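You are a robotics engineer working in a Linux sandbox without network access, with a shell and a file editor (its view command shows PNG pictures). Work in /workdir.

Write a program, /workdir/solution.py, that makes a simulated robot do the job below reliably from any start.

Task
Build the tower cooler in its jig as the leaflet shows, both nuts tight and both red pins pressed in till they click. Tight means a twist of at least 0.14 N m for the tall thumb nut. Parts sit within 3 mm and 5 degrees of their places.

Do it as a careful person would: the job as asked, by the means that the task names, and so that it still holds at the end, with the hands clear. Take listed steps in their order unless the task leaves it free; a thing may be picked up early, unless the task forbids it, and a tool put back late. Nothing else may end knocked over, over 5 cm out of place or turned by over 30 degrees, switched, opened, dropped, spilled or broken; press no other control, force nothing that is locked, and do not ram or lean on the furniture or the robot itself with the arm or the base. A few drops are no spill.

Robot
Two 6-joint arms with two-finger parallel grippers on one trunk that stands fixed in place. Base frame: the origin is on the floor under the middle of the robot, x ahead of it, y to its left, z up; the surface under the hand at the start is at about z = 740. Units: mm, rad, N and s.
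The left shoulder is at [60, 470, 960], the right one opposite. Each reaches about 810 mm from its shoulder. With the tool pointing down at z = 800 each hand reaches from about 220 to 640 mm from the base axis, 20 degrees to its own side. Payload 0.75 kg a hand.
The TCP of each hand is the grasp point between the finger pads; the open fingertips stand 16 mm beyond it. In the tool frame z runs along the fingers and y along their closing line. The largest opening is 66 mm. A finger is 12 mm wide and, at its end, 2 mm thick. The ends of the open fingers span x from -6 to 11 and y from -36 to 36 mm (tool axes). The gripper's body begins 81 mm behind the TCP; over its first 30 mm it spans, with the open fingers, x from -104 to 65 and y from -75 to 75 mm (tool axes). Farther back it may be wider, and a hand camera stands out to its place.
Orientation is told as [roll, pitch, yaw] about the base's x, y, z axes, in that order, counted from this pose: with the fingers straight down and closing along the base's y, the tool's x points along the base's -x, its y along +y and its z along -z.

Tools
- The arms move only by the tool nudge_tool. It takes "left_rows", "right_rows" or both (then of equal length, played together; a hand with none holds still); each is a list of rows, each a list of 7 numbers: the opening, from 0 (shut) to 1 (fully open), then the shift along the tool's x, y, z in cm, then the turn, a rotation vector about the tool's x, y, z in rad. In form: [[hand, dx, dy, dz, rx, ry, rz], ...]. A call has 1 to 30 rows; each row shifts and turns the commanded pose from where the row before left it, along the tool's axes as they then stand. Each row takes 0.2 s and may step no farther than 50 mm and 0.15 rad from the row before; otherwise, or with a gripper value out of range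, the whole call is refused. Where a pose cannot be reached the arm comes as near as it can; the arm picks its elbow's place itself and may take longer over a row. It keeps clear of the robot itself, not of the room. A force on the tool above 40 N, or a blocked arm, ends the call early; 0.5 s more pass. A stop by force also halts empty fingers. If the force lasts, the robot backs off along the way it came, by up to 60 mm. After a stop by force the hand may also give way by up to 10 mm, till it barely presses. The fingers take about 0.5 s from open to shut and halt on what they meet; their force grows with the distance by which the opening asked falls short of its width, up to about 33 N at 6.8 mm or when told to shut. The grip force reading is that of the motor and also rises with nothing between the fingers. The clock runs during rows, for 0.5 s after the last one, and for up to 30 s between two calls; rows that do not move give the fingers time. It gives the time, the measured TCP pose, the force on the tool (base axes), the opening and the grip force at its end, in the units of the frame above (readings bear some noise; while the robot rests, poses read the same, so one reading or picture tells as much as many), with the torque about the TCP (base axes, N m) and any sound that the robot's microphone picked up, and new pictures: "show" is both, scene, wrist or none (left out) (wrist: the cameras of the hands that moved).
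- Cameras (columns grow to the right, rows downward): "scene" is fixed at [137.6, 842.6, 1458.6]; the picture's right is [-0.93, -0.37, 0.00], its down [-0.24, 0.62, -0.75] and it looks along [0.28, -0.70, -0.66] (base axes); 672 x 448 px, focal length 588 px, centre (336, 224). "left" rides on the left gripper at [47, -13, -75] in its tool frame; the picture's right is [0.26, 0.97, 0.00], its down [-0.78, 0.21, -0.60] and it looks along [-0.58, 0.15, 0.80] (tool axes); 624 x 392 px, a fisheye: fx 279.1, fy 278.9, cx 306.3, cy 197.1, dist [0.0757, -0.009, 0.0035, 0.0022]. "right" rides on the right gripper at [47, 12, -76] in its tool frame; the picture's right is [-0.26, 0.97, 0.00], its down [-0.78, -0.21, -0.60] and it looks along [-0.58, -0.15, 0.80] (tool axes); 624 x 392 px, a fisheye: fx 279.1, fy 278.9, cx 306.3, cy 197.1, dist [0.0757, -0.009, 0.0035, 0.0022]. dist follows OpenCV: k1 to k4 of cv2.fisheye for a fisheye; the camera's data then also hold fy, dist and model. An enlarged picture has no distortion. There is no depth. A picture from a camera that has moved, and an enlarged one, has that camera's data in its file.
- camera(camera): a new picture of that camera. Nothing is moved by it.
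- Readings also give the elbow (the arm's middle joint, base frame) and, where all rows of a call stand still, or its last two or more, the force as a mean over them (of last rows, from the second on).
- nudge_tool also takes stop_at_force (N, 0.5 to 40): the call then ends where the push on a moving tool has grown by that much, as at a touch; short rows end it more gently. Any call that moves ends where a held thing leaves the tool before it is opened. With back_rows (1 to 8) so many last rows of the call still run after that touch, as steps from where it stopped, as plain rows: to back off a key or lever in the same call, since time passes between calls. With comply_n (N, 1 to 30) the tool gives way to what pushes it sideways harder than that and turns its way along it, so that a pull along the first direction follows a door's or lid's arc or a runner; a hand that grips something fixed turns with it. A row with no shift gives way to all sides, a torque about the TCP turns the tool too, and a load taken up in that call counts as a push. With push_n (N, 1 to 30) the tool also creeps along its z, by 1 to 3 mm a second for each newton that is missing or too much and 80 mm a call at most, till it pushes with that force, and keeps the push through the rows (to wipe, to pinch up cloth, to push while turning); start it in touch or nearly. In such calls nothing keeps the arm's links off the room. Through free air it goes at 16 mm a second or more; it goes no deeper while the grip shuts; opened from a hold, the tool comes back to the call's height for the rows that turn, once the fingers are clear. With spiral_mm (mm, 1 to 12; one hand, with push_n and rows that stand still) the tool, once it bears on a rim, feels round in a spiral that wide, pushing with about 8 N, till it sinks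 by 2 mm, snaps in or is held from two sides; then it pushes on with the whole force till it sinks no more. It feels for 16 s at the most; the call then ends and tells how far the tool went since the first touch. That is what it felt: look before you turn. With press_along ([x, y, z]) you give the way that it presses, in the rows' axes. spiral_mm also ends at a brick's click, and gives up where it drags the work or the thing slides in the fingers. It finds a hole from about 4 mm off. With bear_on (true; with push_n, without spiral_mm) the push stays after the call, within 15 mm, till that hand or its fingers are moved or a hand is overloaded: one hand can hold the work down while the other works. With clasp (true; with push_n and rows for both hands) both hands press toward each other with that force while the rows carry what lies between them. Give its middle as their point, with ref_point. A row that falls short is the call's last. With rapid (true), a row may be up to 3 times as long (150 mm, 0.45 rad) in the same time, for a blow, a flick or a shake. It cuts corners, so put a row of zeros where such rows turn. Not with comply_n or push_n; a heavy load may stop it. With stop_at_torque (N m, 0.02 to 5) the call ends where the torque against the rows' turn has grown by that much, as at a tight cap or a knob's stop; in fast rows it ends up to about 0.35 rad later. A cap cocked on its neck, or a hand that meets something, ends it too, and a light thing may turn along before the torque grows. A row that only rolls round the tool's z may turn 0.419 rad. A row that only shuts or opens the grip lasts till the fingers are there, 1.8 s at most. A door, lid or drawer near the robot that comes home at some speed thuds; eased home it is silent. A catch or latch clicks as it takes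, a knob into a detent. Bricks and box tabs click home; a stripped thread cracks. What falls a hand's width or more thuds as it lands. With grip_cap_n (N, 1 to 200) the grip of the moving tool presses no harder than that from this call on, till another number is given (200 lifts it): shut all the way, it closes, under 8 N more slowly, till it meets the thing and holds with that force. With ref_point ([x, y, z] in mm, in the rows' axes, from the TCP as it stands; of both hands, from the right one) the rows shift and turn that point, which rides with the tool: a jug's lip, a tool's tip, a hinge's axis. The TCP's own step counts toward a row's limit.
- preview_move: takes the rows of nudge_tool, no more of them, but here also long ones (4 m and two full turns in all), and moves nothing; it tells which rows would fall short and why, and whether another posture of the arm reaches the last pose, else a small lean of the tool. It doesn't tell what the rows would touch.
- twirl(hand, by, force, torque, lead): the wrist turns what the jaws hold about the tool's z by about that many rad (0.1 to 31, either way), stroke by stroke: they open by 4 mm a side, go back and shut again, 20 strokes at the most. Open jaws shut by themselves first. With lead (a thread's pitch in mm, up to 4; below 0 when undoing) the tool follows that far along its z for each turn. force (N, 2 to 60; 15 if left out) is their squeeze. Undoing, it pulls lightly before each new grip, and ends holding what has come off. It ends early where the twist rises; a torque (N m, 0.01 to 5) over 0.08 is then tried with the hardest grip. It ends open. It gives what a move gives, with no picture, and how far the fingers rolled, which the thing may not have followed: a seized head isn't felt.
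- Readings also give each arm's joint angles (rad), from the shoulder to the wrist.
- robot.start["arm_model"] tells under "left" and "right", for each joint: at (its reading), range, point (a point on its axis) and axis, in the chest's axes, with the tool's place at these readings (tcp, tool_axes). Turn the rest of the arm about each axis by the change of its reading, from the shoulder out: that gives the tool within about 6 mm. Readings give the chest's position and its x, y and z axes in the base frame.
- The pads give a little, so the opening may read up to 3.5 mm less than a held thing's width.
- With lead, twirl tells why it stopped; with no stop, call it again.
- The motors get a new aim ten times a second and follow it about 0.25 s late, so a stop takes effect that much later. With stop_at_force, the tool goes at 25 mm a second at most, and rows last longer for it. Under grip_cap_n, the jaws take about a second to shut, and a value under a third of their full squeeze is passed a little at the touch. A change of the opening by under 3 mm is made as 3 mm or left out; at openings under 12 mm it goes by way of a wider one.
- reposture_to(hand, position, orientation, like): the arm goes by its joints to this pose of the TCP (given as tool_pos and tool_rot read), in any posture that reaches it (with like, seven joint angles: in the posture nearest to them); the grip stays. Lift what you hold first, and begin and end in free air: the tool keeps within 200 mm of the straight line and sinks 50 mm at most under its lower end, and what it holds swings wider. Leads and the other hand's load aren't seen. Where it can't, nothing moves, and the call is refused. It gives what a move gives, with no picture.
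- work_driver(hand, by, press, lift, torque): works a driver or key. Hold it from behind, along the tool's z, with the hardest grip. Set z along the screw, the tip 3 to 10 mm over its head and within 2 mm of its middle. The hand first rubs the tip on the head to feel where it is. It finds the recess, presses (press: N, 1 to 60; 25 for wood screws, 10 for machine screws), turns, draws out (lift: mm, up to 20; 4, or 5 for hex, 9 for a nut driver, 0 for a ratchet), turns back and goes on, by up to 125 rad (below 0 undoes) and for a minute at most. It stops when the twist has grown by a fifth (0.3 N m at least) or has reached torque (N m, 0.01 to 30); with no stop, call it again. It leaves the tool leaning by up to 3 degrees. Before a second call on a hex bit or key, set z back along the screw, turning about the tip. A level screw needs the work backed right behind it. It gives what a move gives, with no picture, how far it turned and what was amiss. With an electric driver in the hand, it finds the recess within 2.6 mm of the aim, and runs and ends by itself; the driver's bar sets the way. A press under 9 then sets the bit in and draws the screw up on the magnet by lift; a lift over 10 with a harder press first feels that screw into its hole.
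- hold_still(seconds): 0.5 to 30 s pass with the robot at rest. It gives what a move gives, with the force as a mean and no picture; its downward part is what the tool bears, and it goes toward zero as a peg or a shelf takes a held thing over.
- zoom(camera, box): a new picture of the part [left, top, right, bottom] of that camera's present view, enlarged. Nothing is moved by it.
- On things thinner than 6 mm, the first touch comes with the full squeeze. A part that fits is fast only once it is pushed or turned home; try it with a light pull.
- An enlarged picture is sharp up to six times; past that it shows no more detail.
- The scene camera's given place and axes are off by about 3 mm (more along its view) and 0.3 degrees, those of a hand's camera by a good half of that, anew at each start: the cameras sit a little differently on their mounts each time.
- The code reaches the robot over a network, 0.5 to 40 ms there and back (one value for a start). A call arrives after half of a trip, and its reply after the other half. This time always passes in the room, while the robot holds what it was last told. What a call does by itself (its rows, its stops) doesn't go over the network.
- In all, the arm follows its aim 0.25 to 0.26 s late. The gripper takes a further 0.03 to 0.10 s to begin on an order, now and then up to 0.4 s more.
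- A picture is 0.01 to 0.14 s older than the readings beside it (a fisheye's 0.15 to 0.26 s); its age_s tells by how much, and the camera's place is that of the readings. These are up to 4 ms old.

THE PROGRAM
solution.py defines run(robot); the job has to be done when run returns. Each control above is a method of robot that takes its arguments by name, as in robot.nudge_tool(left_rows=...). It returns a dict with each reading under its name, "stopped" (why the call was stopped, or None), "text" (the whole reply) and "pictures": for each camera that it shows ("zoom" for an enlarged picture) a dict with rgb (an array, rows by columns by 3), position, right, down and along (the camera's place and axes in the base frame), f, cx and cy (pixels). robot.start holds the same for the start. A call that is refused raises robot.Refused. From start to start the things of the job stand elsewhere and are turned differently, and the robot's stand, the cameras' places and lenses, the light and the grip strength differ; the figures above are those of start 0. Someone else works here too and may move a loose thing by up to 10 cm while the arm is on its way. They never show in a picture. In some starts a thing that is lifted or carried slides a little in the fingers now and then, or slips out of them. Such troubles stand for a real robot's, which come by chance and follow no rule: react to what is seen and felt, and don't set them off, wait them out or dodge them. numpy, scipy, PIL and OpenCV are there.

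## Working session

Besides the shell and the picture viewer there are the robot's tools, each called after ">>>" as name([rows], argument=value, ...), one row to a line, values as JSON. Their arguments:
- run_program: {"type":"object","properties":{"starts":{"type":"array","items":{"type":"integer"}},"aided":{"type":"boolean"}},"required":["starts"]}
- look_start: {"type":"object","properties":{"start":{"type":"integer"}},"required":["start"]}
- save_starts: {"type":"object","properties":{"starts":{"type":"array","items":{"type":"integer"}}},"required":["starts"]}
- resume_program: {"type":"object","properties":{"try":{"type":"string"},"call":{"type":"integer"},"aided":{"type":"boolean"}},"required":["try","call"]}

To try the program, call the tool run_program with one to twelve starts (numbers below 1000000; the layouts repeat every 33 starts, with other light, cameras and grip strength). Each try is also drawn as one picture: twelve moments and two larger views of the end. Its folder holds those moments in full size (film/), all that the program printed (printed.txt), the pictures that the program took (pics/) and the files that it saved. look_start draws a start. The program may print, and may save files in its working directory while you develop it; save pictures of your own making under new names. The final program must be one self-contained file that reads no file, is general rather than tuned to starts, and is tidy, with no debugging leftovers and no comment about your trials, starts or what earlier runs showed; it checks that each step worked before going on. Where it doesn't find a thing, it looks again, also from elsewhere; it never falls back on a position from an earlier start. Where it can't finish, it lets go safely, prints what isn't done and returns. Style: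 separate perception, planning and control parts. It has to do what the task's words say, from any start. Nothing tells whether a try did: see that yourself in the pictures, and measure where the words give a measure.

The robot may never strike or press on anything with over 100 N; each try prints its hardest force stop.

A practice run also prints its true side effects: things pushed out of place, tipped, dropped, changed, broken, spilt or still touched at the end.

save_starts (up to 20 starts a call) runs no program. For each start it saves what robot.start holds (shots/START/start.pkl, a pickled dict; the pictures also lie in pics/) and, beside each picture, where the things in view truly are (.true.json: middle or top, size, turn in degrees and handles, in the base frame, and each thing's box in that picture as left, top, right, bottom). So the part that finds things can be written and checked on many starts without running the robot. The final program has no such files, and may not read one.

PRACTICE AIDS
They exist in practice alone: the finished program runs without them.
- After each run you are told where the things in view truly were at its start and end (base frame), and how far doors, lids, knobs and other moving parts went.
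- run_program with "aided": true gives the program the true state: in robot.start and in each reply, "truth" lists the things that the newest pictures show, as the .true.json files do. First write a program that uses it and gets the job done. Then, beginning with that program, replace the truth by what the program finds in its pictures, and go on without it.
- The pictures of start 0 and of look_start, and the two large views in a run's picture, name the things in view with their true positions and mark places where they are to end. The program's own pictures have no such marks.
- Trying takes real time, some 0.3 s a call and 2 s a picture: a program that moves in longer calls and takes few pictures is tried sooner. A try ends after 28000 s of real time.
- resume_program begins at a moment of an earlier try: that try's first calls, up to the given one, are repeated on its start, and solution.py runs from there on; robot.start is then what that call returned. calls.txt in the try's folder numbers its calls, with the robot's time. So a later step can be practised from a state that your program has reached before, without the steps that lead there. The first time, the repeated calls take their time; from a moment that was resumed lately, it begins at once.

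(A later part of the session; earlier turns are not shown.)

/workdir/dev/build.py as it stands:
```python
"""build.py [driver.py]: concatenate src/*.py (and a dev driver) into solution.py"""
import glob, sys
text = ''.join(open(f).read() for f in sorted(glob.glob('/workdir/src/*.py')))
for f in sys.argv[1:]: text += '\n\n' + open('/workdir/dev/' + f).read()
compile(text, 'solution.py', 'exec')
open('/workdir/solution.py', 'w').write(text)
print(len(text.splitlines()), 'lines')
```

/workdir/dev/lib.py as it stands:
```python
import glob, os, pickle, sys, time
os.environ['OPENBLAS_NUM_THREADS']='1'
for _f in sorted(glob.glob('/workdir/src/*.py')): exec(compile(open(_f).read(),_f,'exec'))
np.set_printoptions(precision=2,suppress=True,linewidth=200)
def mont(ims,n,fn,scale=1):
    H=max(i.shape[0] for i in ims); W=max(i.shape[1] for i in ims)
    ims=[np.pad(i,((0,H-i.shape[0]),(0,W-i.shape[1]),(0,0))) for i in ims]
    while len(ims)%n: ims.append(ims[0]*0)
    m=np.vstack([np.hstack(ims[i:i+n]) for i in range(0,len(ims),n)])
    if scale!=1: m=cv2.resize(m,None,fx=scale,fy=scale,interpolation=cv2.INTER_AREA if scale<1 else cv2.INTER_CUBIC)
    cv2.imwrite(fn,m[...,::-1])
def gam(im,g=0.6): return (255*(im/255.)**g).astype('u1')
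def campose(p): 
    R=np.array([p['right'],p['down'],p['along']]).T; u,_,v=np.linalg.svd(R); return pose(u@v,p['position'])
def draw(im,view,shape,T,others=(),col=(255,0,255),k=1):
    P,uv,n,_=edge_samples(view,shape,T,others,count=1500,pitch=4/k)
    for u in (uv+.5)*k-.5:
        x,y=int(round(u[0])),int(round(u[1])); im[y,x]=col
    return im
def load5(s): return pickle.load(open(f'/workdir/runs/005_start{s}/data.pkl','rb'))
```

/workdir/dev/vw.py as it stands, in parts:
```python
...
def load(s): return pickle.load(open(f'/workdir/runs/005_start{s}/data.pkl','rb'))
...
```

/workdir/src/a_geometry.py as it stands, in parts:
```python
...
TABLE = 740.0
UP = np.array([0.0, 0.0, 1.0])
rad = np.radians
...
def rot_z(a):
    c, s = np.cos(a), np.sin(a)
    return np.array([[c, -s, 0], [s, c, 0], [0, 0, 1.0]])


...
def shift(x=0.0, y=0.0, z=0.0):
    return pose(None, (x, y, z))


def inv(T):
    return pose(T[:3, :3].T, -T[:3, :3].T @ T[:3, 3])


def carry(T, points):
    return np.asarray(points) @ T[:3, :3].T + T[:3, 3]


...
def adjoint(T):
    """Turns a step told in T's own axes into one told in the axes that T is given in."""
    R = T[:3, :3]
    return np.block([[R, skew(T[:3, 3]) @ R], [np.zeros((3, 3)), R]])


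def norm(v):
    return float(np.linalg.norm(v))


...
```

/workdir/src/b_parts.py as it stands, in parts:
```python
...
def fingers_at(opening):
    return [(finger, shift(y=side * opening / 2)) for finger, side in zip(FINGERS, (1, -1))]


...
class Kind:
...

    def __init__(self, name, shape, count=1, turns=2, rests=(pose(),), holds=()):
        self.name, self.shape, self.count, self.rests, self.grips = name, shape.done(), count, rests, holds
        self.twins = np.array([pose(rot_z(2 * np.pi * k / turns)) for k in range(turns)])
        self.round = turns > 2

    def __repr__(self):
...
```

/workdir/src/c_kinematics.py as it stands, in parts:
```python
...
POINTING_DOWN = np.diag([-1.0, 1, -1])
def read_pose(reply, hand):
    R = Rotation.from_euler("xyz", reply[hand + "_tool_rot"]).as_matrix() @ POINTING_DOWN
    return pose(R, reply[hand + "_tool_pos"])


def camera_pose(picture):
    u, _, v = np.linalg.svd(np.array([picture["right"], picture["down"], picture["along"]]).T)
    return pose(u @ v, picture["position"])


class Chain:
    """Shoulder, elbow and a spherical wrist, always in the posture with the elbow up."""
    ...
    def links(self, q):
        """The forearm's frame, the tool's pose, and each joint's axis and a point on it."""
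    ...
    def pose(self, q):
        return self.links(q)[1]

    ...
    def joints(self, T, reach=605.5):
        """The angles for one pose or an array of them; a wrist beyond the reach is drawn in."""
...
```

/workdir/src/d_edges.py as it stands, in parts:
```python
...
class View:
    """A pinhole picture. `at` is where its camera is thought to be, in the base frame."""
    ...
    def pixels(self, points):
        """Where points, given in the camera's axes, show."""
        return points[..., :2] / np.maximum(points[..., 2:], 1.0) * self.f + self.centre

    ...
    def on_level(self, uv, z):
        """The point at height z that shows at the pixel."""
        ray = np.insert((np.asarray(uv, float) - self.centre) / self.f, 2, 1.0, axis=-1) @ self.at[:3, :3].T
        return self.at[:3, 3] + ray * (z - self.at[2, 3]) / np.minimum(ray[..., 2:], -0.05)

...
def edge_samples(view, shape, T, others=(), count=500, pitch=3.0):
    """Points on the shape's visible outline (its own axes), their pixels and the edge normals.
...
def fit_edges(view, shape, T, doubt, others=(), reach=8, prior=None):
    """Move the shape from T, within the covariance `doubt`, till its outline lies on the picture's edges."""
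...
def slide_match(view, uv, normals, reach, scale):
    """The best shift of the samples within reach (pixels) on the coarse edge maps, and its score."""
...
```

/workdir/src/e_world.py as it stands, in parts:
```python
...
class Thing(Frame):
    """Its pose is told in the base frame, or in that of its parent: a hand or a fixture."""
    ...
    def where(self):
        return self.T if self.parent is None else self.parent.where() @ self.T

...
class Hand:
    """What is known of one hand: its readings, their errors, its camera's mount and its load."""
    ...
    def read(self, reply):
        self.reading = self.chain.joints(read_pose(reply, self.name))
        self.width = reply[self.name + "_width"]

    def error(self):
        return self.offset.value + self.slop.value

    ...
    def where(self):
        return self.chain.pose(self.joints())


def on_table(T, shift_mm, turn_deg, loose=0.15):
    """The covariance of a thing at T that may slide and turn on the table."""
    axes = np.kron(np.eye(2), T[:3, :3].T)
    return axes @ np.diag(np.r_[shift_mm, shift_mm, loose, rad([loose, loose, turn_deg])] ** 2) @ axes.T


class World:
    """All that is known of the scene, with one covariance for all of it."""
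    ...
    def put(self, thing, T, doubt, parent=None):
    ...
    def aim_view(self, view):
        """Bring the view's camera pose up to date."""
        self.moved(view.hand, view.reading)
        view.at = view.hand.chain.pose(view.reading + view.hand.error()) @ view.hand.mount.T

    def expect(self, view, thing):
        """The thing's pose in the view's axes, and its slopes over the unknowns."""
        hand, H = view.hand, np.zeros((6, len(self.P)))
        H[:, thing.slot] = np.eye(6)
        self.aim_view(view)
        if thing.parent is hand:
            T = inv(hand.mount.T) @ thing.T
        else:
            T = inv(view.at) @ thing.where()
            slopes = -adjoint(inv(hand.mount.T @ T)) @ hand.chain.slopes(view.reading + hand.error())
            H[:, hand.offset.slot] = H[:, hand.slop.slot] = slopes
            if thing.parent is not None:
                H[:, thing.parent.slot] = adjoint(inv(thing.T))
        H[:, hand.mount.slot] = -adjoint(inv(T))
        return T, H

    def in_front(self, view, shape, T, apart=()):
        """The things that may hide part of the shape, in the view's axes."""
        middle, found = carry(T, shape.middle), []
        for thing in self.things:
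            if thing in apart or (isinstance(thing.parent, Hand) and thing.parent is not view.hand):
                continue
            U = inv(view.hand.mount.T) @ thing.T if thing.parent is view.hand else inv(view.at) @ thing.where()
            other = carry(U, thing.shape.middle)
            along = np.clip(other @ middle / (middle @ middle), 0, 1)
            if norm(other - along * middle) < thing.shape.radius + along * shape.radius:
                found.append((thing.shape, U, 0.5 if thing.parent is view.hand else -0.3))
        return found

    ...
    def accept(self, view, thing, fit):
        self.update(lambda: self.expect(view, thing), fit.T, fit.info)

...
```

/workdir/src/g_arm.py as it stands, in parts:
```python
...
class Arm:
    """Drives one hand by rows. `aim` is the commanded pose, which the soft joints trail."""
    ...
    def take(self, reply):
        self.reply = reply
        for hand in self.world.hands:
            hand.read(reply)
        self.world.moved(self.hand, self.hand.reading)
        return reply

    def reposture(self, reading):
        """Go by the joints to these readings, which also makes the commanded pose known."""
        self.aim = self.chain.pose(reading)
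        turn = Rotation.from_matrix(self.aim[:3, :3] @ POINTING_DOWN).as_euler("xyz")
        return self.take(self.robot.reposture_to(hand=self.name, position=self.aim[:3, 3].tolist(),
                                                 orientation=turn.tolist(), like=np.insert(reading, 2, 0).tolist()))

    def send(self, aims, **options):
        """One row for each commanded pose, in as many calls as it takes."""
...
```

```bash
cd /workdir/dev && cat > t1.py <<'E'
from lib import *
import matplotlib; matplotlib.use('Agg'); import matplotlib.pyplot as plt
E
python3 t1.py; cat > t1.py <<'E'
from lib import *
S,V,LOG=pickle.load(open('../runs/006_start1/data.pkl','rb'))
pa=None
for h,tag,t,aim,q,F,M in LOG:
    if h!='left': break
    if pa is not None: print(tag.ljust(5),'%5.1f'%t,'da',np.degrees(aim-pa),'lag',np.degrees(aim-q)) if tag!='big' else print(tag,np.sign(aim-pa),np.degrees(aim-q),q)
    pa=aim
E
python3 t1.py
```

```text
big [ 1.  1. -1.  1.  1.  1.] [ 0.29 -0.58 -0.12  0.11 -0.15  0.34] [-0.14  0.54  0.87  0.19  1.67  1.98]
big [ 1. -1.  1.  1. -1.  1.] [ 0.06 -1.68  0.07  0.37 -0.34  0.03] [0.26 0.54 1.   0.37 1.43 2.07]
big [ 1. -1.  1. -1.  1. -1.] [ 0.41 -2.15 -0.27 -0.19  0.34  0.14] [0.64 0.12 1.54 0.21 1.5  1.68]
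big [ 1.  1. -1. -1. -1. -1.] [ 0.13 -0.86  0.2  -0.25 -0.51 -0.1 ] [ 1.09  0.87  0.69 -0.24  1.24 -2.53]
big [-1. -1.  1. -1. -1.  1.] [-0.2  -3.11  0.09 -0.06 -0.21 -0.13] [ 1.08  0.74  1.02 -0.25  1.07  0.64]
big [-1.  1. -1.  1.  1.  1.] [-0.22 -0.21 -1.04  0.33  0.32  0.21] [0.88 0.75 0.9  0.19 1.11 2.65]
big [-1. -1.  1. -1.  1. -1.] [-0.17 -2.2  -0.11 -0.21  0.22 -0.2 ] [0.54 0.31 1.66 0.   1.21 0.7 ]
small  34.1 da [-0.14  0.07  0.41  0.47 -0.18  0.55] lag [-0.23 -2.08 -0.32  0.21  0.2   0.28]
small  34.8 da [-0.03 -0.29 -0.35  0.42 -0.   -0.33] lag [-0.05 -2.13 -0.55 -0.03  0.28 -0.11]
small  35.5 da [-0.05  0.09  0.17 -0.18 -0.11 -0.49] lag [-0.06 -2.   -0.37 -0.17  0.24 -0.29]
small  36.2 da [0. 0. 0. 0. 0. 0.] lag [-0.06 -1.98 -0.41 -0.17  0.26 -0.29]
small  36.9 da [ 0.69  0.18  1.63 -0.51 -1.17  0.53] lag [ 0.01 -1.78  0.03 -0.13 -0.19 -0.11]
small  37.6 da [-0.18 -0.29 -0.24 -0.22  0.92  0.62] lag [-0.25 -2.09 -0.54 -0.08  0.78  0.05]
small  38.3 da [-0.34  0.07  0.24  0.65 -0.21  0.58] lag [-0.37 -1.99 -0.37  0.3   0.19 -0.13]
small  39.0 da [0. 0. 0. 0. 0. 0.] lag [-0.36 -1.95 -0.39  0.16  0.22 -0.18]
small  39.7 da [ 0.06 -0.03 -0.14 -0.23 -0.5   0.05] lag [-0.1  -1.98 -0.5  -0.09  0.08  0.01]
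small  40.4 da [-0.38 -0.21  0.61 -0.04  1.29 -0.26] lag [-0.19 -2.18 -0.02 -0.12  0.19 -0.05]
small  41.1 da [-0.77  0.62  0.29  2.3  -0.93  3.58] lag [-0.02 -1.54 -0.31  0.07  0.09  0.57]
small  41.9 da [0. 0. 0. 0. 0. 0.] lag [ 0.03 -1.52 -0.34 -0.11  0.11  0.46]
hold   45.4 da [0. 0. 0. 0. 0. 0.] lag [ 0.05 -1.46 -0.42 -0.11  0.12  0.48]
small  46.1 da [ 0.14 -0.11 -0.26  0.41  0.22 -0.08] lag [ 0.19 -1.54 -0.71  0.28  0.36  0.13]
small  46.8 da [ 0.01 -0.03  0.13  0.06  0.06  0.09] lag [ 0.17 -1.56 -0.57  0.34  0.4   0.18]
small  47.5 da [-0.01  0.39  0.01  0.31 -0.55  2.6 ] lag [ 0.09 -1.16 -0.55  0.16  0.24  0.09]
small  48.2 da [0. 0. 0. 0. 0. 0.] lag [ 0.1  -1.11 -0.59  0.08  0.33  0.14]
small  48.9 da [ 0.24 -0.11  0.1  -0.07  0.05  0.74] lag [ 0.05 -1.22 -0.51  0.04  0.34  0.  ]
small  49.6 da [-0.43  0.41 -0.39  1.72  4.24  2.03] lag [-0.13 -0.86 -0.84  0.2   0.84  0.21]
small  50.3 da [-0.34  0.39  0.89  0.36 -0.33  0.42] lag [-0.19 -0.52 -0.29  0.11  0.41  0.44]
small  51.0 da [0. 0. 0. 0. 0. 0.] lag [-0.24 -0.5  -0.4   0.2   0.46  0.25]
small  51.8 da [-0.79 -1.45  0.12  1.16 -2.55 -0.97] lag [-0.21 -1.93 -0.46  0.05 -0.02 -0.16]
small  52.5 da [-0.04  0.19 -0.36  0.62  0.48 -0.29] lag [-0.15 -1.73 -0.81  0.01  0.57 -0.13]
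small  53.2 da [-0.5  -2.37  0.46  2.51 -0.3   0.6 ] lag [-0.18 -2.42 -0.37  0.15  0.13  0.31]
small  53.9 da [0. 0. 0. 0. 0. 0.] lag [-0.19 -2.35 -0.39  0.11  0.14  0.2 ]
rep    54.6 da [0. 0. 0. 0. 0. 0.] lag [-0.1  -2.35 -0.37  0.11  0.12  0.17]
rep    55.3 da [1.15 1.15 1.15 1.15 1.15 1.15] lag [ 0.12 -1.18  0.16  0.26  0.34  0.21]
big [-1. -1.  1. -1.  1. -1.] [-0.63 -1.44  0.   -0.1   0.21 -0.51] [-0.43 -0.47  2.07  0.    1.56  0.57]Traceback (most recent call last):
  File "/workdir/dev/t1.py", line 2, in <module>
    import matplotlib; matplotlib.use('Agg'); import matplotlib.pyplot as plt
    ^^^^^^^^^^^^^^^^^
ModuleNotFoundError: No module named 'matplotlib'
```

```bash
cd /workdir/dev && cat > t1.py <<'E'
from lib import *
for s in (1,3,5):
  S,V,LOG=pickle.load(open(f'../runs/006_start{s}/data.pkl','rb'))
  for hh in ('left','right'):
    c=Chain(hh); L=[l for l in LOG if l[0]==hh and l[1]!='big']
    lag=np.degrees([l[3]-l[4] for l in L]); tau=[]
    for h,tag,t,aim,q,F,M in L:
        _,T,ax,pt=c.links(q); tau.append(np.cross(ax,T[:3,3]-pt)@np.array(F)/1000+ax@np.array(M))
    tau=np.array(tau); out=[]
    for j in range(6):
        A=np.c_[lag[:,j],np.ones(len(L))]; k=np.linalg.lstsq(A,tau[:,j],rcond=None)[0]; out.append((k[0],-k[1]/k[0],np.std(tau[:,j]-A@k)/abs(k[0])))
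    print(s,hh,'K/deg',np.array(out)[:,0],'sag',np.array(out)[:,1],'res deg',np.array(out)[:,2],'sd',lag.std(0))
    if s==1 and hh=='left':
        da=np.degrees(np.diff([l[3] for l in L],axis=0)); dq=np.degrees(np.diff([l[4] for l in L],axis=0))
        for j in (0,4): print(np.c_[da[:,j],dq[:,j],lag[1:,j],tau[1:,j]].T)
E
python3 t1.py
```

```text
1 left K/deg [-0.2  -0.32 -1.13 -0.14  0.42 -0.06] sag [ 0.2  -1.38 -1.02  0.16  1.45 -0.1 ] res deg [0.98 1.04 0.43 0.67 0.65 0.38] sd [0.15 0.52 0.22 0.15 0.22 0.23]
[[-0.03 -0.05  0.    0.69 -0.18 -0.34  0.    0.06 -0.38 -0.77  0.    0.    0.14  0.01 -0.01  0.    0.24 -0.43 -0.34  0.   -0.79 -0.04 -0.5   0.    0.    1.15]
 [-0.22 -0.04 -0.    0.62  0.07 -0.22 -0.01 -0.2  -0.29 -0.93 -0.05 -0.02 -0.    0.03  0.07 -0.01  0.29 -0.25 -0.29  0.05 -0.82 -0.1  -0.48  0.01 -0.09  0.93]
 [-0.05 -0.06 -0.06  0.01 -0.25 -0.37 -0.36 -0.1  -0.19 -0.02  0.03  0.05  0.19  0.17  0.09  0.1   0.05 -0.13 -0.19 -0.24 -0.21 -0.15 -0.18 -0.19 -0.1   0.12]
 [-0.05  0.12  0.25 -0.39  0.18  0.28  0.28  0.06  0.43 -0.06 -0.12  0.31 -0.29  0.07  0.21  0.31  0.2  -0.08 -0.02  0.04 -0.23  0.03  0.17 -0.25 -0.01  0.08]]
[[-0.   -0.11  0.   -1.17  0.92 -0.21  0.   -0.5   1.29 -0.93  0.    0.    0.22  0.06 -0.55  0.    0.05  4.24 -0.33  0.   -2.55  0.48 -0.3   0.    0.    1.15]
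 [-0.08 -0.07 -0.01 -0.72 -0.05  0.39 -0.03 -0.37  1.17 -0.82 -0.02 -0.01 -0.02  0.02 -0.39 -0.08  0.03  3.74  0.11 -0.05 -2.08 -0.1   0.14 -0.02  0.02  0.94]
 [ 0.28  0.24  0.26 -0.19  0.78  0.19  0.22  0.08  0.19  0.09  0.11  0.12  0.36  0.4   0.24  0.33  0.34  0.84  0.41  0.46 -0.02  0.57  0.13  0.14  0.12  0.34]
 [-0.85 -0.84 -1.01 -0.6  -0.89 -0.22 -0.48 -0.55 -0.96 -0.49 -0.66 -0.7  -0.09 -0.42 -0.11 -0.04 -0.41 -0.05 -0.19 -0.16 -0.67 -0.28 -0.39 -0.49 -0.73 -0.36]]
1 right K/deg [ 0.   -0.11 -2.16 -0.09 -0.15 -0.04] sag [ 6.47 -1.25 -0.09 -0.09  0.17 -0.06] res deg [336.18   3.01   0.22   0.99   3.56   0.55] sd [0.14 0.7  0.34 0.23 0.36 0.33]
3 left K/deg [-0.11 -0.4  -1.56 -0.22 -1.15 -0.06] sag [ 0.57 -1.38 -0.47  0.28 -0.36 -0.05] res deg [1.98 1.13 0.32 0.48 0.27 0.42] sd [0.13 0.62 0.36 0.22 0.23 0.2 ]
3 right K/deg [-0.36 -0.23 -2.23 -0.12 -0.62  0.02] sag [-0.27 -0.94 -0.29 -0.42 -0.19 -0.56] res deg [0.59 1.61 0.18 0.89 0.6  1.28] sd [0.15 0.59 0.26 0.25 0.28 0.14]
5 left K/deg [-0.41 -0.18 -2.35 -0.06 -0.21 -0.05] sag [ 0.02 -1.26 -0.55 -0.16 -1.3   0.15] res deg [0.58 1.93 0.22 1.62 2.67 0.37] sd [0.14 0.75 0.31 0.15 0.25 0.19]
5 right K/deg [-0.15 -0.32 -1.82 -0.18 -0.46 -0.02] sag [-0.12 -1.19 -0.44 -0.09 -0.8   0.6 ] res deg [2.04 1.97 0.44 0.61 1.32 1.1 ] sd [0.14 0.57 0.29 0.21 0.24 0.22]
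```

```bash
cd /workdir/dev && cat > x_fric.py <<'E'
import pickle, time
def run(robot):
    world=World(robot.start); arms=[Arm(robot,world,h) for h in world.hands]
    LOG=[]
    def park(a): return a.chain.joints(pose(rot_z(-a.chain.side)@POINTING_DOWN,(250,-a.chain.side*560,1050)))
    def log(a,tag): LOG.append((a.name,tag,a.reply['t'],a.chain.joints(a.aim),a.hand.reading,a.reply[a.name+'_force'],a.reply[a.name+'_torque']))
    arms[1].reposture(park(arms[1])); a=arms[0]
    q0=a.chain.joints(pose(rot_z(-.5)@POINTING_DOWN,(440,100,930)))
    a.reposture(q0); log(a,'big')
    d=rad(np.array([.1,.3,.15,.15,.15,.15]))
    seq=list(range(1,13))+list(range(11,-1,-1))
    for tag in ('row','row2','rep'):
        for k in seq:
            q=q0+k*d
            if tag=='rep': a.reposture(q)
            else: a.send([a.chain.pose(q)]*(1 if tag=='row' else 3))
            log(a,tag)
    for k in seq:
        q=q0+k*d*[1,0,0,0,0,0]; a.send([a.chain.pose(q)]); log(a,'j1')
    for k in range(6):
        a.take(robot.hold_still(seconds=2)); log(a,'hold')
    pickle.dump(LOG,open('data.pkl','wb'))
E
python3 build.py x_fric.py
```

```text
922 lines
```

>>> run_program(starts=[1], aided=true)

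```text
start 1: the program ran to its end; ended at 97 s after 104 calls; force stops 0; side effects: none; picture: runs/007_start1/film.png
truly, at the start (base frame, mm): grooved base middle [289.0, -195.0, 755.0], turned -3.0 degrees; u-shaped heat pipe middle [493.0, -300.0, 799.0], turned -90.0 degrees; u-shaped heat pipe middle [531.0, -300.0, 799.0], turned -90.0 degrees; u-shaped heat pipe middle [567.0, -300.0, 799.0], turned -90.0 degrees; clamp bridge middle [315.0, -365.0, 758.0], turned 145.0 degrees; copper fin pack middle [438.0, 250.0, 744.0], turned -63.0 degrees; copper fin pack middle [349.0, 41.0, 744.0], turned 127.0 degrees; aluminium fin pack middle [321.0, 248.0, 744.0], turned 11.0 degrees; aluminium fin pack middle [650.0, 197.0, 744.0], turned 143.0 degrees; aluminium fin pack middle [583.0, 29.0, 744.0], turned 38.0 degrees; aluminium fin pack middle [480.0, 78.0, 744.0], turned 78.0 degrees; aluminium fin pack middle [617.0, -100.0, 744.0], turned 99.0 degrees; top cover middle [593.0, 351.0, 748.0], turned -63.0 degrees; clip-on fan middle [466.0, -579.0, 781.0], turned 67.0 degrees; clip-on fan middle [695.0, -503.0, 781.0], turned -107.0 degrees; tall thumb nut middle [403.0, -221.0, 751.0], turned -96.0 degrees
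truly, at the end (base frame, mm): grooved base middle [289.0, -195.0, 755.0], turned -3.0 degrees; u-shaped heat pipe middle [493.0, -300.0, 799.0], turned -90.0 degrees; u-shaped heat pipe middle [531.0, -300.0, 799.0], turned -90.0 degrees; u-shaped heat pipe middle [567.0, -300.0, 799.0], turned -90.0 degrees; clamp bridge middle [315.0, -365.0, 758.0], turned 145.0 degrees; copper fin pack middle [438.0, 250.0, 744.0], turned -63.0 degrees; copper fin pack middle [349.0, 41.0, 744.0], turned 127.0 degrees; aluminium fin pack middle [321.0, 248.0, 744.0], turned 11.0 degrees; aluminium fin pack middle [650.0, 197.0, 744.0], turned 143.0 degrees; aluminium fin pack middle [583.0, 29.0, 744.0], turned 38.0 degrees; aluminium fin pack middle [480.0, 78.0, 744.0], turned 78.0 degrees; aluminium fin pack middle [617.0, -100.0, 744.0], turned 99.0 degrees; top cover middle [593.0, 351.0, 748.0], turned -63.0 degrees; clip-on fan middle [466.0, -579.0, 781.0], turned 67.0 degrees; clip-on fan middle [695.0, -503.0, 781.0], turned -107.0 degrees; tall thumb nut middle [403.0, -221.0, 751.0], turned -96.0 degrees
```

```bash
cd /workdir/dev && cat > t1.py <<'E'
from lib import *
LOG=pickle.load(open('../runs/007_start1/data.pkl','rb')); c=Chain('left')
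q0=LOG[0][3]
def plot(series,w=460,h=330,title=''):
    im=np.full((h,w,3),255,'u1'); A=np.concatenate([s for s in series]); lo,hi=A.min(0),A.max(0)
    for s,col in zip(series,[(255,0,0),(0,160,0),(0,0,255),(200,0,200),(0,0,0)]):
        p=((s-lo)/(hi-lo+1e-9)*[w-40,-(h-40)]+[20,h-20]).astype(np.int32); cv2.polylines(im,[p],False,col,1,cv2.LINE_AA)
        for u in p: cv2.circle(im,tuple(map(int,u)),2,col,-1)
    cv2.putText(im,f'{title} x {lo[0]:.2f}..{hi[0]:.2f} y {lo[1]:.2f}..{hi[1]:.2f}',(5,12),0,.45,(0,0,0)); return im
def tau(l):
    _,T,ax,pt=c.links(l[4]); return np.cross(ax,T[:3,3]-pt)@np.array(l[5])/1000+ax@np.array(l[6])
ims=[plot([np.degrees([(l[3][j]-q0[j],l[4][j]-q0[j]) for l in LOG if l[1]==t]) for t in ('row','row2','rep')+(('j1',) if j==0 else ())],title=f'J{j+1} read vs aim') for j in range(6)]
ims+=[plot([np.array([(np.degrees(l[3][j]-l[4][j]),tau(l)[j]) for l in LOG if l[1]==t]) for t in ('row','row2','rep')],title=f'J{j+1} tau vs lag') for j in range(3)]
mont(ims,3,'../v/a.png')
for l in LOG[-8:]: print(l[1],np.degrees(l[3]-l[4]),tau(l))
E
python3 t1.py
```

```text
j1 [-0.04 -2.27 -0.43 -0.14  0.07  0.12] [-0.08  0.53  0.33 -0.07  0.03 -0.03]
j1 [-0.07 -2.3  -0.34 -0.14  0.01  0.13] [-0.13  0.86  0.8  -0.11  0.25 -0.03]
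hold [-0.03 -2.31 -0.16 -0.06 -0.13  0.17] [ 0.54  0.75 -0.09  0.16 -0.46  0.  ]
hold [-0.01 -2.21 -0.23 -0.03 -0.04  0.17] [-0.    0.25 -0.37  0.   -0.48  0.02]
hold [ 0.05 -2.22 -0.13 -0.09 -0.13  0.13] [ 0.2   0.53 -0.24  0.06 -0.49 -0.03]
hold [ 0.07 -2.1  -0.23 -0.11 -0.01  0.15] [-0.03  0.04 -0.49 -0.03 -0.48 -0.03]
hold [ 0.05 -2.05 -0.23 -0.11 -0.07  0.14] [-0.01  0.11 -0.51 -0.02 -0.52 -0.01]
hold [ 0.07 -2.03 -0.18 -0.11 -0.13  0.15] [-0.75  0.15 -0.32 -0.27 -0.36  0.02]
```

View /workdir/v/a.png

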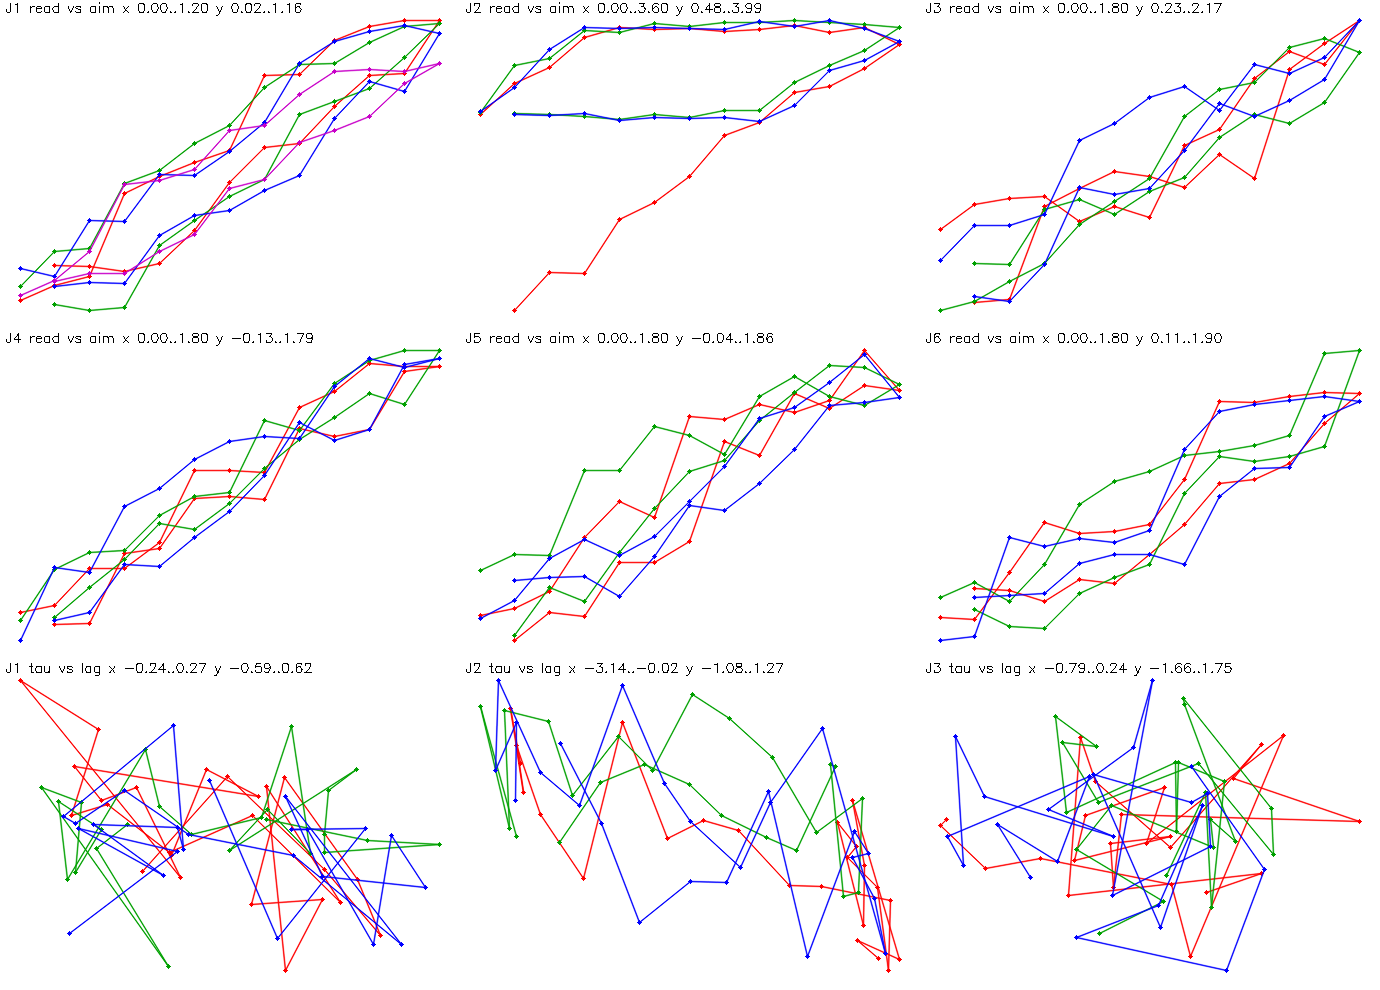

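```bash
cd /workdir/dev && cat > t1.py <<'E'
from lib import *
import re
S,P,D=load5(0)
for d in D[1:5]:
    h=d[1]; c=Chain(h); S['pictures']=P; hand=Hand(h,S)
    print(np.degrees(c.joints(read_pose(d[2],h))),np.degrees(c.joints(camera_pose(d[3])@inv(hand.given_mount))),np.degrees(np.delete(d[2][h+'_joint angles'],2)))
print(D[1][2]['left_joint angles'],D[1][2]['left_tool_rot'],D[1][3]['position'].tolist(),D[1][3]['right'].tolist())
X=[]
for s in (1,3,5,8,16,17):
    S,V,LOG=pickle.load(open(f'../runs/006_start{s}/data.pkl','rb'))
    for a,b in zip(LOG,LOG[1:]):
        if a[0]==b[0] and b[1]=='big':
            c=Chain(b[0]); F,T,ax,pt=c.links(b[4]); out=lambda p:(p-c.shoulder)@np.cross(ax[1],UP)
            X.append((s,c.side,b[4]-a[4],b[3]-b[4],out(pt[2]),out(pt[3]),out(T[:3,3]),(np.cross(T[:3,2],-UP)@ax.T)))
dq=np.degrees([x[2] for x in X]); lag=np.degrees([x[3] for x in X]); E=np.array([x[4:7] for x in X])/500; G=np.array([x[7] for x in X])
for j in range(6):
    for sg in (1,-1):
        m=dq[:,j]*sg>2
        A=np.c_[np.ones(len(X)),E[:,0],E[:,1],E[:,2]-E[:,1]] if j==1 else np.c_[np.ones(len(X)),E[:,1]-E[:,0],E[:,2]-E[:,1]] if j==2 else np.c_[np.ones(len(X)),G[:,j]] if j in(3,4) else np.ones((len(X),1))
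        k=np.linalg.lstsq(A[m],lag[m,j],rcond=None)[0]; r=lag[:,j]-A@k
        print(j+1,sg,m.sum(),k,'sd %.2f'%r[m].std(),np.array([r[m&np.array([x[:2]==(s,sd) for x in X])].mean() for s in (1,3,5,8,16,17) for sd in (-1,1)]) if j<3 else '')
E
python3 t1.py 2>/dev/null
```

```text
[46.17 15.61 97.83  0.06 39.05  0.09] [46.08 15.56 97.92  0.15 39.07 -0.16] [46.12 15.81 97.69  0.17 39.19 -0.11]
[46.17 15.61 97.83  0.06 39.05  0.09] [46.09 15.57 97.9   0.14 39.08 -0.15] [46.12 15.81 97.69  0.17 39.19 -0.11]
[ 62.72  42.06  53.91 -28.62  83.42  87.96] [ 62.67  42.    54.02 -28.56  83.35  87.87] [ 62.68  42.23  53.8  -28.48  83.42  87.78]
[ 62.72  42.06  53.91 -28.62  83.42  87.96] [ 62.68  41.99  54.04 -28.56  83.35  87.88] [ 62.68  42.23  53.8  -28.48  83.42  87.78]
[0.805, 0.276, 0.0, 1.705, 0.003, 0.684, -0.002] [-0.002, -0.48, -0.803] [348.8, 151.9, 981.1] [0.5382, 0.8343, -0.1197]
1 1 56 [0.15] sd 0.10 [ 0.08 -0.01  0.02 -0.05  0.02 -0.03 -0.05  0.03  0.05  0.06 -0.   -0.07]
1 -1 34 [-0.17] sd 0.15 [-0.17  0.05  0.03 -0.18  0.1   0.07  0.06 -0.05  0.12  0.04 -0.07  0.03]
2 1 34 [ -8.32 -17.74  15.28   0.49] sd 0.20 [-0.38 -0.2  -0.    0.31  0.09  0.26  0.01 -0.09 -0.04  0.06  0.   -0.02]
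2 -1 39 [-2.23 -3.51  1.1  -2.37] sd 0.18 [-0.09 -0.26  0.1  -0.04  0.21  0.08  0.16 -0.07 -0.    0.1  -0.04 -0.04]
3 1 54 [ 1.61 -2.62  0.59] sd 0.23 [-0.12 -0.04 -0.06  0.12 -0.09 -0.01 -0.08 -0.07  0.04 -0.07  0.18  0.19]
3 -1 35 [ 3.5  -7.26 -0.07] sd 0.44 [ 0.52  0.58 -0.05 -0.36 -0.33 -0.56 -0.04  0.12  0.05 -0.17  0.08 -0.27]
4 1 46 [ 0.09 -0.57] sd 0.13 
4 -1 44 [-0.12 -0.3 ] sd 0.14 
5 1 44 [0.19 0.18] sd 0.21 
5 -1 34 [-0.3  -0.23] sd 0.25 
6 1 50 [0.17] sd 0.19 
6 -1 44 [-0.18] sd 0.18 
```

```bash
cd /workdir/dev && cat > t1.py <<'E'
from lib import *
ims=[]
for s in (8,16):
    S,V,LOG=pickle.load(open(f'../runs/006_start{s}/data.pkl','rb'))
    ims+=[v[4]['rgb'] for v in V if v[0]=='survey']
    print([round(v[4]['f']) for v in V])
mont(ims,4,'../v/a.png',.6)
E
python3 t1.py
```

```text
[380, 367, 344, 366, 547, 539, 540, 380, 369, 356, 366, 491, 515, 511]
[380, 367, 357, 365, 496, 526, 425, 379, 367, 361, 367, 477, 486, 492]
```

View /workdir/v/a.png

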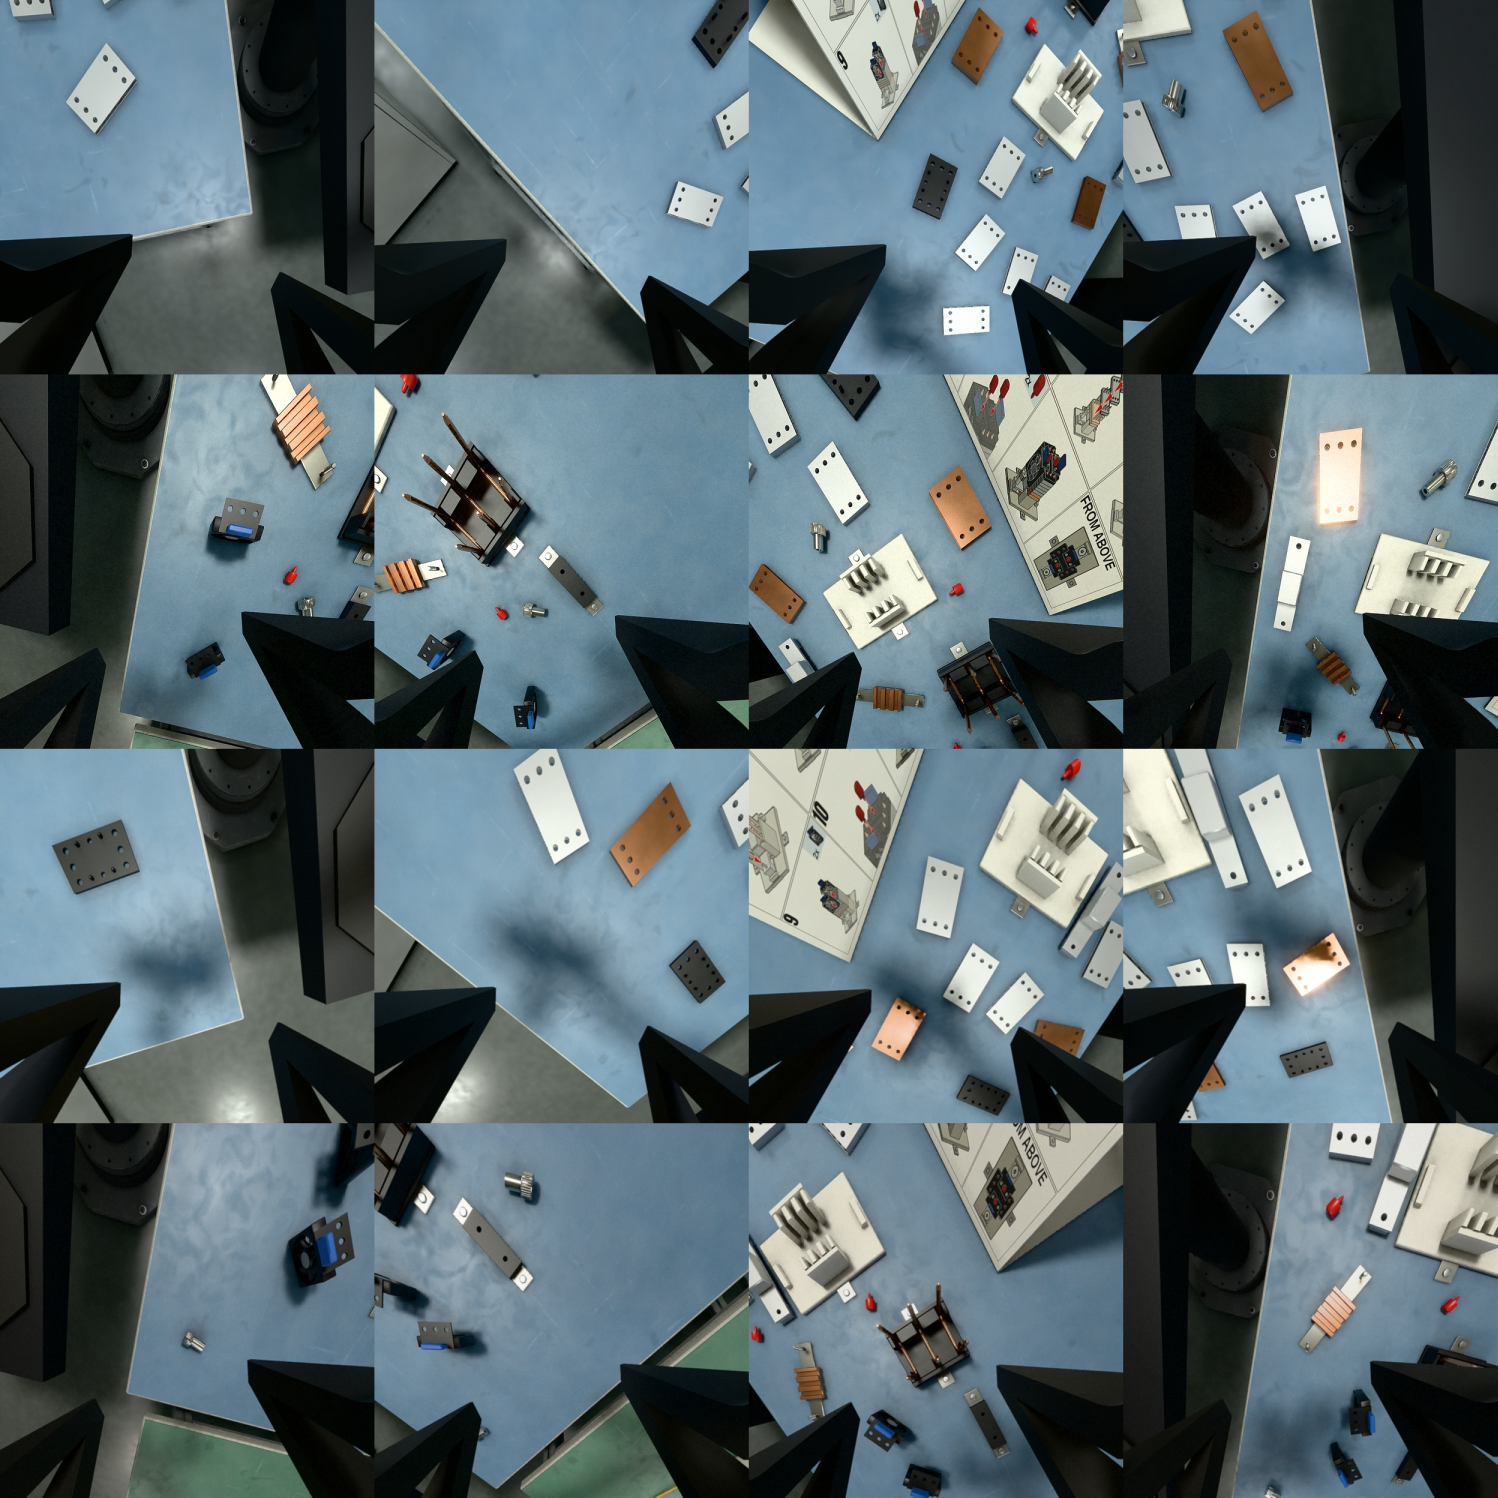

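```bash
cd /workdir && cat > src/e_x_find.py <<'E'


# =====================================================================================
# Perception: finding things whose place is not known
# =====================================================================================

class Colours:
    """Sorts a view's pixels by comparing them with the blue of the bare table."""

    def __init__(self, view):
        r, g, b = np.moveaxis(np.log(cv2.GaussianBlur(view.rgb.astype(np.float32), (0, 0), 1.1) + 10), 2, 0)
        blue, green = b - r, g - r
        bluish = (green > 0.25 * blue) & (green < 0.9 * blue + 0.03)
        likely = bluish & (blue > 0.17) & (b > np.log(70))
        hue, light = (np.median(blue[likely]), np.median(b[likely])) if likely.mean() > 0.02 else (0.45, np.log(160))
        self.light = np.maximum(r, b) - light
        self.warmth = -blue
        self.red = (green < -0.45) & (b - g > 0.4 * green)
        self.tab = (blue > hue + 0.4) & (b - g > 0.36) & (self.light > -0.9)
        self.bare = bluish & (blue > 0.45 * hue) & (self.light > -1.25) & ~self.tab
        self.dark = (self.light < -0.45) & ~self.bare


def silhouette(view, shape, T, grow=0, mask=None):
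    """The pixels that the shape covers; T is its pose in the camera's axes."""
    mask = np.zeros(view.rgb.shape[:2], np.uint8) if mask is None else mask
    for corners in shape.hulls:
        seen = carry(T, corners)
        if seen[:, 2].max() > 5:
            outline = cv2.convexHull(np.clip(view.pixels(seen), -2e4, 2e4).round().astype(np.int32))
            cv2.fillConvexPoly(mask, outline, 1)
            if grow:
                cv2.polylines(mask, [outline], True, 1, 2 * grow)
    return mask


def swell(mask, pixels):
    return cv2.dilate(mask, cv2.getStructuringElement(cv2.MORPH_ELLIPSE, (2 * pixels + 1,) * 2))


class Finder:
    """Explains what is not bare table in a view by the shapes of the things that are missing."""

    def __init__(self, world, view):
        self.world, self.view, self.colours = world, view, Colours(view)
        self.fingers = np.zeros(view.rgb.shape[:2], np.uint8)
        for shape, T, _ in view.screens:
            silhouette(view, shape, T, 8, self.fingers)
        bare = cv2.morphologyEx(self.colours.bare.astype(np.uint8) & ~self.fingers, cv2.MORPH_OPEN, np.ones((9, 9)))
        _, labels, stats, _ = cv2.connectedComponentsWithStats(bare)
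        self.open_table = bare & (stats[labels, cv2.CC_STAT_AREA] > 4000)
        self.table = np.zeros_like(bare)
        if self.open_table.any():
            cv2.fillConvexPoly(self.table, cv2.convexHull(cv2.findNonZero(self.open_table)), 1)

    def explained(self, apart=None):
        mask = self.fingers.copy()
        for thing in self.world.things:
            if thing is not apart and (thing.parent is self.view.hand or not isinstance(thing.parent, Hand)):
                silhouette(self.view, thing.shape, self.world.expect(self.view, thing)[0], 4, mask)
        return mask

    def blobs(self, known):
        """Each unexplained patch: its pixels, its middle and the square of its width in mm."""
        view = self.view
        rest = (~self.colours.bare & (known == 0) & (self.table > 0)).astype(np.uint8)
        rest = cv2.morphologyEx(rest, cv2.MORPH_OPEN, np.ones((4, 4)))
        count, labels = cv2.connectedComponents(swell(rest, 3))
        found = []
        for label in range(1, count):
            uv = np.argwhere((labels == label) & (rest > 0))[:, ::-1]
            ray = np.r_[(uv.mean(0) - view.centre) / view.f, 1]
            away = norm(view.on_level(uv.mean(0), TABLE + 10) - view.at[:3, 3])
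            area = len(uv) * (away / view.f) ** 2 / norm(ray) ** 3
            if area > 60 and away < 800:
                found.append((uv, area))
        return sorted(found, key=lambda blob: -blob[1])

    def judge(self, kind, T, fit, known):
        """How well a fit does by its edges, by what it covers and by what lies around it."""
        view, colours = self.view, self.colours
        inside = silhouette(view, kind.shape, T)
        shown = (inside > 0) & (known == 0)
        if shown.sum() < max(0.5 * inside.sum(), 30) or view.inside(view.pixels(carry(T, kind.shape.cloud))).mean() < 0.8:
            return 0.0
        around = (swell(inside, 8) > swell(inside, 3)) & (known == 0) & (self.table > 0)
        filled = 1 - colours.bare[shown].mean()
        alone = colours.bare[around].mean() if around.any() else 0.0
        if not kind.looks(colours, shown):
            return 0.0
        return fit.score * min(1.0, filled / 0.7) ** 2 * min(1.0, 0.3 + alone)

    def guesses(self, kind, rest, uv):
        """The most promising poses of the kind on the patch."""
        view, shape, found = self.view, kind.shape, []
        turns = 1 if kind.round and abs(rest[2, 2]) > 0.99 else 24 // (len(kind.twins) if rest[2, 2] > 0.99 else 1)
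        middle = carry(rest, shape.middle)
        spot = view.on_level(uv.mean(0), TABLE + middle[2])
        size = shape.radius * view.f / carry(inv(view.at), spot)[2]
        reach = min(max(0.5 * size, 0.5 * np.ptp(uv, axis=0).max() - 0.5 * size, 8), 120)
        for yaw in np.arange(turns) * rad(15):
            W = pose(rot_z(yaw), spot - rot_z(yaw) @ middle) @ rest
            _, at, normals, _ = edge_samples(view, shape, inv(view.at) @ W, count=90)
            if len(at) >= 12:
                slide, score = slide_match(view, at, normals, reach, 4 if size > 45 else 2)
                found.append((score, shift(*(view.on_level(uv.mean(0) + slide, spot[2]) - spot)) @ W))
        return [W for _, W in sorted(found, key=lambda guess: -guess[0])[:3]]

    def best_on(self, uv, area, kinds, known, fallen):
        """The best explanation of a patch: its merit, the kind, its guessed pose and the fit."""
        view, best = self.view, (0.0, None, None, None)
        patch = np.zeros(known.shape, bool)
        patch[uv[:, 1], uv[:, 0]] = True
        for kind in kinds:
            if not 0.12 < area / kind.shape.radius ** 2 < 8:
                continue
            for rest in kind.rests if fallen else kind.rests[:1]:
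                for W in self.guesses(kind, rest, uv):
                    T = inv(view.at) @ W
                    doubt = self.world.camera_doubt(view, T) + on_table(W, 4, 8)
                    fit = fit_edges(view, kind.shape, T, doubt, self.world.in_front(view, kind.shape, T), 10)
                    merit = self.judge(kind, fit.T, fit, known)
                    covered = silhouette(view, kind.shape, fit.T, 3)[patch].mean()
                    merit *= 0.6 + 0.4 * covered
                    if merit > best[0]:
                        best = merit, kind, W, fit
        return best

    def find(self, wanted, fallen=False):
        """Add what can be found of the wanted kinds; `wanted` tells which are still missing."""
        tried, found = [], []
        while wanted():
            known = self.explained()
            fresh = [(uv, area) for uv, area in self.blobs(known)
                     if not any(norm(uv.mean(0) - at) < 6 and 0.8 < area / size < 1.25 for at, size in tried)]
            if not fresh:
                break
            uv, area = fresh[0]
            tried.append((uv.mean(0), area))
            merit, kind, W, fit = self.best_on(uv, area, wanted(), known, fallen)
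            if kind and merit > 0.15: debug('blob', uv.mean(0).round(), round(area), kind, round(merit, 2), round(fit.score, 2), W[:2, 3].round())
            if merit > 0.36:
                thing = self.world.put(Thing(kind, W), W, on_table(W, 50, 30))
                self.world.accept(self.view, thing, fit)
                found.append(thing)
        return found
E
python3 - <<'E'
import re
p='/workdir/src/e_world.py'; s=open(p).read()
s=s.replace('''    def in_front(self''','''    def camera_doubt(self, view, T):
        """What the hand's errors alone add to the covariance of a pose T in the view's axes."""
        H = self.camera_slopes(view, T)
        return H @ self.P @ H.T + self.MISFIT

    def in_front(self''')
a=s.index('    def expect('); b=s.index('    def camera_doubt')
s=s[:a]+'''    def camera_slopes(self, view, T, held=False):
        hand, H = view.hand, np.zeros((6, len(self.P)))
        H[:, hand.mount.slot] = -adjoint(inv(T))
        if not held:
            slopes = hand.chain.slopes(view.reading + hand.error())
            H[:, hand.offset.slot] = H[:, hand.slop.slot] = -adjoint(inv(hand.mount.T @ T)) @ slopes
        return H

    def expect(self, view, thing):
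        """The thing's pose in the view's axes, and its slopes over the unknowns."""
        self.aim_view(view)
        held = thing.parent is view.hand
        T = inv(view.hand.mount.T) @ thing.T if held else inv(view.at) @ thing.where()
        H = self.camera_slopes(view, T, held)
        H[:, thing.slot] = np.eye(6)
        if isinstance(thing.parent, Thing):
            H[:, thing.parent.slot] = adjoint(inv(thing.T))
        return T, H

'''+s[b:]
open(p,'w').write(s)
p='/workdir/src/b_parts.py'; s=open(p).read()
s=s.replace('''rests=(pose(),), holds=()):
''','''rests=(pose(),), holds=(), looks=lambda colours, at: True):
''').replace('''        self.round = turns > 2
''','''        self.round, self.looks = turns > 2, looks
''')
open(p,'w').write(s)
E
cat >> dev/lib.py <<'E'
DEBUG=[0]
def debug(*a):
    if DEBUG[0]: print(*a)
def mkview(world,rec):
    tag,h,reading,width,pic=rec[:5]
    hand=[x for x in world.hands if x.name==h][0]
    v=View(pic,None); v.hand,v.reading=hand,reading
    v.screens=[(shape,inv(hand.mount.T)@T,2.0) for shape,T in fingers_at(width)]
    world.aim_view(v); return v
def overlay(world,v,things=None):
    im=gam(v.rgb,.7).copy()
    for t in things or world.things:
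        if isinstance(t.parent,Hand) and t.parent is not v.hand: continue
        T=world.expect(v,t)[0]
        try: draw(im,v,t.shape,T,world.in_front(v,t.shape,T,(t,)))
        except Exception as e: pass
    return im
E
cd dev && cat > t1.py <<'E'
from lib import *
ims=[]
for s in (1,3,5,8,16,17):
    S,V,LOG=pickle.load(open(f'../runs/006_start{s}/data.pkl','rb')); w=World(S)
    for i in (3,7,9):
        v=mkview(w,V[i]); f=Finder(w,v); c=f.colours
        im=gam(v.rgb,.7).copy(); im[c.bare]=im[c.bare]*[.3,.8,.3]; im[c.red]=(255,0,255); im[c.tab]=(0,255,255); im[f.fingers>0]+=40
        ims.append(im)
mont(ims,6,'../v/a.png',.5)
E
python3 t1.py
```

```text
(no output)
```

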